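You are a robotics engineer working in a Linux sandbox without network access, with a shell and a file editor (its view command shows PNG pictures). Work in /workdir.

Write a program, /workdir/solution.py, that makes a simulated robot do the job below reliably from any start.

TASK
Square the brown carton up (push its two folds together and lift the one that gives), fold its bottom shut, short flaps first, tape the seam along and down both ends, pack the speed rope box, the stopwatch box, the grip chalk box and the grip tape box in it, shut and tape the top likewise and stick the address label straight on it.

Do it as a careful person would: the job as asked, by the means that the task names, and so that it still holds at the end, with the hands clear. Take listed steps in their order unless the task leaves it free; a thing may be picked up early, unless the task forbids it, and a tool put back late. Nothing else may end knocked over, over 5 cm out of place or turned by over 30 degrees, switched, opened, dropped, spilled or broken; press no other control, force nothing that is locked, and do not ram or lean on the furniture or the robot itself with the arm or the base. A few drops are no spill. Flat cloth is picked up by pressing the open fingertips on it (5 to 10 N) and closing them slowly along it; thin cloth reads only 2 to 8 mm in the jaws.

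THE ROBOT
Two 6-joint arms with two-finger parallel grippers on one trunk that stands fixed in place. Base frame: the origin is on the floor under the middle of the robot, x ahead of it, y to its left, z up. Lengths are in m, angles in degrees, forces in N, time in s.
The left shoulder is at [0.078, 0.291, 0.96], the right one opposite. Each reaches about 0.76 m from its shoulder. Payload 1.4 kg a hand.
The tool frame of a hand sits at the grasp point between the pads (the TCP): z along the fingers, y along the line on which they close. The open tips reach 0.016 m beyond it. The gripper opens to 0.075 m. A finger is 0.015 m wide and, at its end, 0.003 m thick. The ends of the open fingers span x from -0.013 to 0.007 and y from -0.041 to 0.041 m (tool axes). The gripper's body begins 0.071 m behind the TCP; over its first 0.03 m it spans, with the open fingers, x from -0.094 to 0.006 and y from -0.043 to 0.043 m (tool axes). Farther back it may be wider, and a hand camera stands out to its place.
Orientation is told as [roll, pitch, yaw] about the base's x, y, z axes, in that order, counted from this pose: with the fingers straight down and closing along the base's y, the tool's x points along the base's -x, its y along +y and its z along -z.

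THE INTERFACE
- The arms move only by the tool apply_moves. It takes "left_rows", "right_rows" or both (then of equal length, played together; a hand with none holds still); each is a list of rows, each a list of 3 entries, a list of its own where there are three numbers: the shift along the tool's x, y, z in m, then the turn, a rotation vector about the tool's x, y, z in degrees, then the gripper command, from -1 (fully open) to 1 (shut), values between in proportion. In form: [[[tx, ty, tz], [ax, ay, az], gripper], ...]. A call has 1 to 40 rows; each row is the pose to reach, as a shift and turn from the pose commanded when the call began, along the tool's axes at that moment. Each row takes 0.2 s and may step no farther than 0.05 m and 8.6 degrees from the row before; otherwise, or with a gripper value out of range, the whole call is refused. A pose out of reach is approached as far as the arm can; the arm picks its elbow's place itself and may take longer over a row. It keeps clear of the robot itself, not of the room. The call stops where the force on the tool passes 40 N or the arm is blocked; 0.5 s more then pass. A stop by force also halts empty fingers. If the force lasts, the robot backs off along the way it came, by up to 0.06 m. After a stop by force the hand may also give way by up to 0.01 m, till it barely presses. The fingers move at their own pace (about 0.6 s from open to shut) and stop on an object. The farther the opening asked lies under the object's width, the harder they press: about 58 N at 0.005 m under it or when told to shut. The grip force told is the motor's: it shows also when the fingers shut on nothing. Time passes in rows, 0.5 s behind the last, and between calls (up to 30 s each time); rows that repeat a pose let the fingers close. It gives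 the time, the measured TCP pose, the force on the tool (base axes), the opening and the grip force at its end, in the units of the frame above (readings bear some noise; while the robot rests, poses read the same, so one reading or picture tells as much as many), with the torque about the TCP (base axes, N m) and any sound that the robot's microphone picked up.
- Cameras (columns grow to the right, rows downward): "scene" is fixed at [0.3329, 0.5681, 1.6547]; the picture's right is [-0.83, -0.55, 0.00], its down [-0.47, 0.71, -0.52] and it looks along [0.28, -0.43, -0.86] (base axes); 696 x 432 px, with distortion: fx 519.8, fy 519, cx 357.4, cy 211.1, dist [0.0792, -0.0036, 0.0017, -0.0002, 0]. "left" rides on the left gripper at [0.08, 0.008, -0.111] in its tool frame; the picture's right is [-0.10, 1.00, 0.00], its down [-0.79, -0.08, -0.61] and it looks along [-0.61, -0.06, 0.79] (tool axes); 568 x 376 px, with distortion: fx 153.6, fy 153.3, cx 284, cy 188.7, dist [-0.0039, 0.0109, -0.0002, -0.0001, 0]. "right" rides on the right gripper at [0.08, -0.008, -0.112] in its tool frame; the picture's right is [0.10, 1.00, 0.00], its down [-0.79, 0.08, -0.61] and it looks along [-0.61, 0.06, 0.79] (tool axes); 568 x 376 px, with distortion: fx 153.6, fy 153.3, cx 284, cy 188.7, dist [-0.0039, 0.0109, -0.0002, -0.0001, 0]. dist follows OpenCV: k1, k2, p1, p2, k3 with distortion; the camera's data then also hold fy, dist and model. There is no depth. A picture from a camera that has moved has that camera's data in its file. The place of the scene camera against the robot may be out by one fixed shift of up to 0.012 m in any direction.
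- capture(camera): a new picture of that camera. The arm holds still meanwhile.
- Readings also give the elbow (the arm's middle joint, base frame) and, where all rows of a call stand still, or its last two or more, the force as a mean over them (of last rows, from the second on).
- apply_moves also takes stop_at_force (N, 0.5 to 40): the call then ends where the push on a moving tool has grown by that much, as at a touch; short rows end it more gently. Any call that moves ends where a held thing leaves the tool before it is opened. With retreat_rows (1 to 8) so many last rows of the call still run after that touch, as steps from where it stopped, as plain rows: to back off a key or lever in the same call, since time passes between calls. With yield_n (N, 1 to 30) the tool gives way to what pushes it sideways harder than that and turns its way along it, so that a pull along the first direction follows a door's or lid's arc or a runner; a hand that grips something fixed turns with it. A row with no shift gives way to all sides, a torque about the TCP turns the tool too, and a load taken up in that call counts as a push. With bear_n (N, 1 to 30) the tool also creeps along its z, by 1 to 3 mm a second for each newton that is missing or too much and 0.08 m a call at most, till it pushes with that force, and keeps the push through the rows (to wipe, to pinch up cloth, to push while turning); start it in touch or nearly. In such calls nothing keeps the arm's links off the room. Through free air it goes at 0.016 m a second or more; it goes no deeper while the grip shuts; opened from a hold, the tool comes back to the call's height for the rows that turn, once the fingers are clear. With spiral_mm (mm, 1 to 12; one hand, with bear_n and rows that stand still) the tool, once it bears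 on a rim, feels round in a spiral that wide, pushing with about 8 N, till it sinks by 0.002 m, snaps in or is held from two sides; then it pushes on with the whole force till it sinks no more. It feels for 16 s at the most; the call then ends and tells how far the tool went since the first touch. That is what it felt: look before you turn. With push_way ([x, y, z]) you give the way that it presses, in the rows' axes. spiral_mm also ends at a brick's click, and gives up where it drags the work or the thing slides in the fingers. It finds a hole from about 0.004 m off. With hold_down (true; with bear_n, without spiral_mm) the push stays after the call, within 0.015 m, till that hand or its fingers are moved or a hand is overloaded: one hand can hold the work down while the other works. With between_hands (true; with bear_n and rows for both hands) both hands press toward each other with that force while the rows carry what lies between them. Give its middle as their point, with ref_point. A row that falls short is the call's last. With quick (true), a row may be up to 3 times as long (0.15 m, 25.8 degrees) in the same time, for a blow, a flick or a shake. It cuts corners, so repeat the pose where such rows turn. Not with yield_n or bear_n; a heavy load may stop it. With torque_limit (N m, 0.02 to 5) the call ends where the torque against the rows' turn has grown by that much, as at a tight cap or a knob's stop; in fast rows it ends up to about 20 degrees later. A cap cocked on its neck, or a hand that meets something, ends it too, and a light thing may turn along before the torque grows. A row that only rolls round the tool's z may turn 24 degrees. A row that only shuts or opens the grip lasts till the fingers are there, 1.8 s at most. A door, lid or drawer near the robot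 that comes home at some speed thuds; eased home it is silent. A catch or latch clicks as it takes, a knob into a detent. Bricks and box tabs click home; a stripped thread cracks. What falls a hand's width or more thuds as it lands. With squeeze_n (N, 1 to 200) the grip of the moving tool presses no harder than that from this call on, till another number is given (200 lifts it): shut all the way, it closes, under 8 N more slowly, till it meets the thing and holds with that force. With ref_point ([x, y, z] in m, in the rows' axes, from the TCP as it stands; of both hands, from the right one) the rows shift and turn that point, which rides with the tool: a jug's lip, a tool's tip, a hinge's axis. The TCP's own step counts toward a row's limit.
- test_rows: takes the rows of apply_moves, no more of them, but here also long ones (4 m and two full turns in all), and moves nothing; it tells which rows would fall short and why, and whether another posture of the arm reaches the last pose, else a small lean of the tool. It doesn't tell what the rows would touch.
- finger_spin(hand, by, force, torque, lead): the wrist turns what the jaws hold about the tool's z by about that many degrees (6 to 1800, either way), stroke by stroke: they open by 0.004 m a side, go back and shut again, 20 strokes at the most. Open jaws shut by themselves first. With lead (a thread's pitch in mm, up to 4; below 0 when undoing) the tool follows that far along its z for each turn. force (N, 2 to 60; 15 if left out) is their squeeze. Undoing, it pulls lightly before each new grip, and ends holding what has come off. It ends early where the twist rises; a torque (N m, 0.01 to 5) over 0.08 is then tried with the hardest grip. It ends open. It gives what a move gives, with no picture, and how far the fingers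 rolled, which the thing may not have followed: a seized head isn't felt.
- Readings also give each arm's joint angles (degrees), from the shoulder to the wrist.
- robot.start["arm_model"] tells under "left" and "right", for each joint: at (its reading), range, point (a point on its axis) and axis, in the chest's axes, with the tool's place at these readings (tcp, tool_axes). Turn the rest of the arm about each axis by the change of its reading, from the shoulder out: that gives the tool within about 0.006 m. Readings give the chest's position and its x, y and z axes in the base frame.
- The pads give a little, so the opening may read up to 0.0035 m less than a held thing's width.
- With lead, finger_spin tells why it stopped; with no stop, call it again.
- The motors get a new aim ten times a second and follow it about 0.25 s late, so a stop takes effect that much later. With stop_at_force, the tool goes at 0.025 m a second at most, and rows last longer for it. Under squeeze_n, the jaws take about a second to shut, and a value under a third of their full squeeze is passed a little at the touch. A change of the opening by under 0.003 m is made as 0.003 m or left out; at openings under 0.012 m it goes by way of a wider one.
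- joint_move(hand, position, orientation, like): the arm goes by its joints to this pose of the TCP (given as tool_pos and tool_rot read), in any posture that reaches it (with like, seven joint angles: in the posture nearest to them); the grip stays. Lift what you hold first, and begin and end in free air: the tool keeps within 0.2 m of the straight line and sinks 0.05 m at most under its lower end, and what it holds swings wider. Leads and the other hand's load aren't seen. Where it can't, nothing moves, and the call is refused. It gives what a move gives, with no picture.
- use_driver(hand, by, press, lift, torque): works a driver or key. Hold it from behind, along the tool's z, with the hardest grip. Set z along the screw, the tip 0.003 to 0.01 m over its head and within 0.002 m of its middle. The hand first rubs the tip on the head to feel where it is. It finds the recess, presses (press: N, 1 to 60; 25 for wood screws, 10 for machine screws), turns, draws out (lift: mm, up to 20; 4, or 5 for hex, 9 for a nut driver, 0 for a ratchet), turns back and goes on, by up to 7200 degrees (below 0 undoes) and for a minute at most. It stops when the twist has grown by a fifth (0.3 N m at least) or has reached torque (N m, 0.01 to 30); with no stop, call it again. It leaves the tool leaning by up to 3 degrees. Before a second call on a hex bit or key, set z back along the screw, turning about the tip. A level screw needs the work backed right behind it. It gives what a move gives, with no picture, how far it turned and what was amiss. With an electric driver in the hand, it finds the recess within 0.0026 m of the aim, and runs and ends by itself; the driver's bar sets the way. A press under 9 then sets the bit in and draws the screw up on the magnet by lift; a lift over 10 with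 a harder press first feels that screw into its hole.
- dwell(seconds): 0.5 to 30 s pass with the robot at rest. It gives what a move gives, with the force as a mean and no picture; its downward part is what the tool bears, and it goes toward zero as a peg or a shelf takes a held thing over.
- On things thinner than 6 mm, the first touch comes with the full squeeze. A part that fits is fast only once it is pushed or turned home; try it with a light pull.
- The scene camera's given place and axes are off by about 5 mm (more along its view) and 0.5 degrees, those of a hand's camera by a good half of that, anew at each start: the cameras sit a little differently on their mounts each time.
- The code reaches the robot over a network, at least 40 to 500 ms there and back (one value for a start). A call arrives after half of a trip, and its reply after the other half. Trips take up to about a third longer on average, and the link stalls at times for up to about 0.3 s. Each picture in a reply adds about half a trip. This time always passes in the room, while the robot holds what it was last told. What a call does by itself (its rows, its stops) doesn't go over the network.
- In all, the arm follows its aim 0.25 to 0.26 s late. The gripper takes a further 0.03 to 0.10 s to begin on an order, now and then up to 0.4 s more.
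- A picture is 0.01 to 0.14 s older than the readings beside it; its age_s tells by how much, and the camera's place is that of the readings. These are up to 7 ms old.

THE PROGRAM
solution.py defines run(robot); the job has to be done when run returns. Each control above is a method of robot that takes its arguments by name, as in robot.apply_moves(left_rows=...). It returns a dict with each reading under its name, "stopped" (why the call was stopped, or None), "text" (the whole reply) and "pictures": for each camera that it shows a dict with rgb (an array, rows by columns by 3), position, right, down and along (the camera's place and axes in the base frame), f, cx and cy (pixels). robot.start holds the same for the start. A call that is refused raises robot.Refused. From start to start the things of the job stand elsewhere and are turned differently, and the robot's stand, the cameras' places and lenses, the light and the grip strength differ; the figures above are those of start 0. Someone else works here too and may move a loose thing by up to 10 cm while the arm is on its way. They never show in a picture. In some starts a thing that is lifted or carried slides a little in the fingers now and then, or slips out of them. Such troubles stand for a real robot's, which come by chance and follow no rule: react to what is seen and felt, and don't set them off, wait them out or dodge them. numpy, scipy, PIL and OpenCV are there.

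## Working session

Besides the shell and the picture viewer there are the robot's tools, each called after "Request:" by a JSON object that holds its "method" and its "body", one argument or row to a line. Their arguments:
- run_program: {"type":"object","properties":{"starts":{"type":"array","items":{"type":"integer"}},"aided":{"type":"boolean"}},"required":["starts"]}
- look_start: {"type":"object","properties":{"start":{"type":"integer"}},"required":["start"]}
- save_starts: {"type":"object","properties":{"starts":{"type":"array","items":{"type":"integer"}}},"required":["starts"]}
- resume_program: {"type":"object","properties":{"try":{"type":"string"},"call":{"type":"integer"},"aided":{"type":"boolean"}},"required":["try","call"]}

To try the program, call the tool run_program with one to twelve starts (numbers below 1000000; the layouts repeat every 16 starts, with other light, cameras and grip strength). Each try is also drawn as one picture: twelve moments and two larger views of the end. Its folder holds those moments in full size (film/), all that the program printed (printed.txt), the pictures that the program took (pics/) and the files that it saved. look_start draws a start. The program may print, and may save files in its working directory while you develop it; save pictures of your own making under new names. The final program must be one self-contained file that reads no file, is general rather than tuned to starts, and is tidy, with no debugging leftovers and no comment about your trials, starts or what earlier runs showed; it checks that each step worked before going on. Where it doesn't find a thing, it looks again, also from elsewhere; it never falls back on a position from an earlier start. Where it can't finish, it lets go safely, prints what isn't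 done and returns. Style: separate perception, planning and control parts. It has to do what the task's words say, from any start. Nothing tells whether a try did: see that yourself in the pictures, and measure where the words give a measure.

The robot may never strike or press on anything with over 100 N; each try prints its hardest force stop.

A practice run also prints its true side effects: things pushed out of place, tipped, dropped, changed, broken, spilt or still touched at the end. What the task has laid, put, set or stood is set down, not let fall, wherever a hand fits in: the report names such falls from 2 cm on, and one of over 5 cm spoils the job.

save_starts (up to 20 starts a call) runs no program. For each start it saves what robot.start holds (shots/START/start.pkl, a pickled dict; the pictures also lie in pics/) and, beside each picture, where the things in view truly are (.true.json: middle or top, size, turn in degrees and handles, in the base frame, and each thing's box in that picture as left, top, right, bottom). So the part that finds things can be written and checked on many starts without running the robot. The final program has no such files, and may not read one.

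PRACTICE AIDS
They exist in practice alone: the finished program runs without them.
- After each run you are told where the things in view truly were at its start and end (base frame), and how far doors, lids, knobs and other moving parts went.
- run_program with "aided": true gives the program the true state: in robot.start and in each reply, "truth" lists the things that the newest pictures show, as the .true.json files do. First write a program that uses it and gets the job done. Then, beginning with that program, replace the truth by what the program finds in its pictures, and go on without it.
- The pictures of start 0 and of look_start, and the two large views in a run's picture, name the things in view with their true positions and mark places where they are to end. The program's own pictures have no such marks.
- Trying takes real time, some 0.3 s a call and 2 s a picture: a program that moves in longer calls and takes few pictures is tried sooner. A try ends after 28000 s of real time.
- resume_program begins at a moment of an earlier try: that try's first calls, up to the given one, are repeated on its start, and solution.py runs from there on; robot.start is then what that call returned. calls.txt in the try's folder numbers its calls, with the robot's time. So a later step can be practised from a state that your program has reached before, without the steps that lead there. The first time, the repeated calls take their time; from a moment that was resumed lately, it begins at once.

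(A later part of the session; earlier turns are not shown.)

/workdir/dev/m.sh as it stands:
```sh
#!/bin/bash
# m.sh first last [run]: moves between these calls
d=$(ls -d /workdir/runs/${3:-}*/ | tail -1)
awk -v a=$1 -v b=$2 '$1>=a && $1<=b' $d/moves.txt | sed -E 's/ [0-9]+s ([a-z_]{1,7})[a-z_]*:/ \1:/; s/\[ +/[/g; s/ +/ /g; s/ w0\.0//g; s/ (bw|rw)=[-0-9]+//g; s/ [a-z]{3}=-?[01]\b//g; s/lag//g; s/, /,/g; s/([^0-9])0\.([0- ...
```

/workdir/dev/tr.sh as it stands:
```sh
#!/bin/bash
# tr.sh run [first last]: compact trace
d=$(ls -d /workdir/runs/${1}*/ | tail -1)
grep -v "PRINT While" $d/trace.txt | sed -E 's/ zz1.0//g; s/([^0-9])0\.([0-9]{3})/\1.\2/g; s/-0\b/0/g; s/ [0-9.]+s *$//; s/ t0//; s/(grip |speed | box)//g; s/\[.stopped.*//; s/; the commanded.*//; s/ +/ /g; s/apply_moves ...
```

```bash
cd /workdir; dev/tr.sh 095
```

```text
773 1910s fold_long_flaps
 773 1910s turn_long_flap 1
 ~792 carton 2v NOT FOUND 0.5s true (.514,-.093,.772) y-31 sh90 up[83 27 84 -62]
 792 1977s turn_long_flap 3
 ~806 carton 2v NOT FOUND 0.4s true (.515,-.092,.772) y-31 sh90 up[83 25 83 13]
806 2026s tape_seam
 806 2026s lay_gun_ready
 807 2030s hold_flaps_shut
 !! 819 apply_moves stopped in row 22 (left hand): the arm was blocked (hand on something outside)
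 821 FAILED in hold_flaps_shut: stopped in row 22 (left hand): the arm was blocked (hand on something outside)
 821 2065s recover
 ~828 carton 2v NOT FOUND 0.5s true (.531,-.049,.772) y-11 sh90 up[78 13 78 11]
 828 2076s lay_gun_ready
 829 2082s hold_flaps_shut
 ~842 carton 2v NOT FOUND 0.4s true (.543,-.003,.772) y5 sh90 up[78 13 84 13]
 842 2115s take_gun
 ~845 tape gun 1v (.473,-.417,.749) y56 sup0.52 ERR 1,-4,0 y-1.0
 851 2141s run_gun_along
 851 FAILED in run_gun_along: the right hand cannot reach [.678, .015, 1.057]
 851 2141s recover
 ~858 carton 2v NOT FOUND 0.3s true (.544,-.004,.772) y5 sh90 up[78 13 78 3]
 858 2154s hold_flaps_shut
 ~871 carton 2v NOT FOUND 0.4s true (.532,.059,.772) y34 sh90 up[79 14 84 13]
 871 2195s take_gun
 872 2199s run_gun_along
 872 FAILED in run_gun_along: the right hand cannot reach [.642, 0.14, 1.057]
 872 2199s recover
 ~879 carton 2v NOT FOUND 0.4s true (.533,.058,.772) y35 sh90 up[79 14 79 4]
 879 FAILED in tape_seam: could not tape the seam
 PRINT STOPPED could not tape the seam
```

```bash
cd /workdir; wc -l dev/src/*.py
```

```text
   254 dev/src/00_geometry.py
   296 dev/src/05_models.py
   276 dev/src/08_seeing.py
   170 dev/src/10_calibration.py
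    51 dev/src/12_tracking.py
   338 dev/src/20_gestures.py
   219 dev/src/25_planning.py
   210 dev/src/30_control.py
   256 dev/src/35_worker.py
   748 dev/src/40_skills.py
    21 dev/src/60_job.py
  2839 total
```

```bash
cd /workdir; dev/m.sh 807 842 095; dev/tr.sh 095 | tail -30
```

```text
807 act:498 r [3 0 -3] F[0 0 -1] | [.469,-.158,.772] y149 t90 btf=25 ftf=13 ltf=83 lw=90 rtf=83
808 hold_fl:450 r [1 -2 3] F[0 -1 2] | [.469,-.158,.772] y149 t90 btf=25 ftf=13 ltf=83 lw=90 rtf=83
809 hold_fl:451 r [0 0 2] F[0 0 1] | [.469,-.158,.772] y149 t90 btf=25 ftf=13 ltf=83 lw=90 rtf=83
810 swing:247 r [-3 -4 2] F[0 1 0] | [.476,-.154,.772] y152 t90 btf=25 ftf=24 ltf=83 lw=90 rtf=83
811 swing:247 r [-4 0 -3] F[0 1 -1] | [.49,-.146,.772] y158 t90 btf=25 ftf=25 ltf=83 lw=90 rtf=83
812 swing:247 r [-5 2 -5] F[0 2 -3] | [.497,-.141,.772] y161 t90 btf=25 ftf=26 ltf=84 lw=90 rtf=84
813 swing:247 r [-5 3 -3] F[0 1 -3] | [.502,-.136,.772] y164 t90 btf=25 ftf=26 ltf=84 lw=90 rtf=84
814 swing:247 r [-4 6 0] F[0 1 -2] | [.506,-.132,.772] y166 t90 btf=25 ftf=25 ltf=83 lw=90 rtf=83
815 swing:247 r [4 8 14] F[0 0 0] | [.51,-.126,.772] y168 t90 btf=24 ftf=13 ltf=83 lw=90 rtf=83
816 hold_fl:453 r [29 22 43] F[0 1 -1] | [.51,-.126,.772] y168 t90 btf=24 ftf=14 ltf=83 lw=90 rtf=83
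817 hold_fl:456 l [-1 -3 3] F[0 0 1] w75.0 | [.51,-.126,.772] y168 t90 btf=24 ftf=14 ltf=83 lw=90 rtf=83
818 hold_fl:457 l [-2 -1 1] F[0 0 1] w75.0 | [.51,-.126,.772] y168 t90 btf=24 ftf=14 ltf=83 lw=90 rtf=83
819 hold_fl:460 l [-2 -7 7] F[-2 1 -18] w48.3 | [.51,-.125,.772] y169 t90 btf=21 ftf=13 ltf=82 lw=90 rtf=115
822 tape_se:507 l [-3 1 -1] F[-1 0 1] w48.3 | [.51,-.125,.772] y169 t90 btf=21 ftf=13 ltf=82 lw=90 rtf=102
823 tape_se:507 l [-6 -1 -3] F[-1 0 1] w60.3 | [.511,-.126,.772] y169 t90 btf=14 ftf=11 ltf=79 lw=90 rtf=99
824 tape_se:507 l [2 -2 6] F[0 0 0] w60.6 | [.511,-.126,.772] y169 t90 btf=13 ftf=11 ltf=78 lw=90 rtf=78
825 tape_se:507 r [0 2 0] F[0 0 -1] | [.511,-.126,.772] y169 t90 btf=13 ftf=11 ltf=78 lw=90 rtf=78
826 tape_se:507 r [2 2 5] F[0 0 1] | [.511,-.126,.772] y169 t90 btf=13 ftf=11 ltf=78 lw=90 rtf=78
829 act:498 r [1 -1 0] F[0 0 0] | [.511,-.126,.772] y169 t90 btf=13 ftf=11 ltf=78 lw=90 rtf=78
830 hold_fl:450 r [1 -2 5] F[0 -1 1] | [.511,-.126,.772] y169 t90 btf=13 ftf=11 ltf=78 lw=90 rtf=78
831 hold_fl:451 r [1 0 3] F[0 0 0] | [.511,-.126,.772] y169 t90 btf=13 ftf=11 ltf=78 lw=90 rtf=78
832 swing:247 r [2 -7 5] F[0 0 1] | [.527,-.11,.772] y175 t90 btf=13 ftf=13 ltf=78 lw=90 rtf=78
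833 swing:247 r [-2 3 8] F[0 1 0] | [.536,-.098,.772] y180 t90 btf=13 ftf=13 ltf=78 lw=90 rtf=78
834 swing:247 r [2 4 11] F[0 1 0] | [.543,-.086,.772] y-177 t90 btf=13 ftf=13 ltf=78 lw=90 rtf=78
835 swing:247 r [3 11 13] F[0 1 0] | [.543,-.083,.772] y-177 t90 btf=13 ftf=13 ltf=78 lw=90 rtf=78
836 hold_fl:453 r [10 18 30] F[0 1 -4] | [.543,-.083,.772] y-177 t90 btf=13 ftf=13 ltf=78 lw=90 rtf=78
837 hold_fl:456 l [1 0 4] F[-1 0 1] w75.0 | [.543,-.083,.772] y-177 t90 btf=13 ftf=13 ltf=78 lw=90 rtf=78
838 hold_fl:457 l [-1 0 2] F[-1 0 1] w75.0 | [.543,-.083,.772] y-177 t90 btf=13 ftf=14 ltf=78 lw=90 rtf=78
839 hold_fl:460 l [17 -18 8] F[2 -1 -22] w48.6 | [.544,-.081,.772] y-175 t90 btf=13 ftf=13 ltf=78 lw=90 rtf=82
840 hold_fl:463 r [-3 2 5] F[0 1 -2] | [.544,-.081,.772] y-175 t90 btf=13 ftf=13 ltf=78 lw=90 rtf=84
773 1910s fold_long_flaps
 773 1910s turn_long_flap 1
 ~792 carton 2v NOT FOUND 0.5s true (.514,-.093,.772) y-31 sh90 up[83 27 84 -62]
 792 1977s turn_long_flap 3
 ~806 carton 2v NOT FOUND 0.4s true (.515,-.092,.772) y-31 sh90 up[83 25 83 13]
806 2026s tape_seam
 806 2026s lay_gun_ready
 807 2030s hold_flaps_shut
 !! 819 apply_moves stopped in row 22 (left hand): the arm was blocked (hand on something outside)
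 821 FAILED in hold_flaps_shut: stopped in row 22 (left hand): the arm was blocked (hand on something outside)
 821 2065s recover
 ~828 carton 2v NOT FOUND 0.5s true (.531,-.049,.772) y-11 sh90 up[78 13 78 11]
 828 2076s lay_gun_ready
 829 2082s hold_flaps_shut
 ~842 carton 2v NOT FOUND 0.4s true (.543,-.003,.772) y5 sh90 up[78 13 84 13]
 842 2115s take_gun
 ~845 tape gun 1v (.473,-.417,.749) y56 sup0.52 ERR 1,-4,0 y-1.0
 851 2141s run_gun_along
 851 FAILED in run_gun_along: the right hand cannot reach [.678, .015, 1.057]
 851 2141s recover
 ~858 carton 2v NOT FOUND 0.3s true (.544,-.004,.772) y5 sh90 up[78 13 78 3]
 858 2154s hold_flaps_shut
 ~871 carton 2v NOT FOUND 0.4s true (.532,.059,.772) y34 sh90 up[79 14 84 13]
 871 2195s take_gun
 872 2199s run_gun_along
 872 FAILED in run_gun_along: the right hand cannot reach [.642, 0.14, 1.057]
 872 2199s recover
 ~879 carton 2v NOT FOUND 0.4s true (.533,.058,.772) y35 sh90 up[79 14 79 4]
 879 FAILED in tape_seam: could not tape the seam
 PRINT STOPPED could not tape the seam
```

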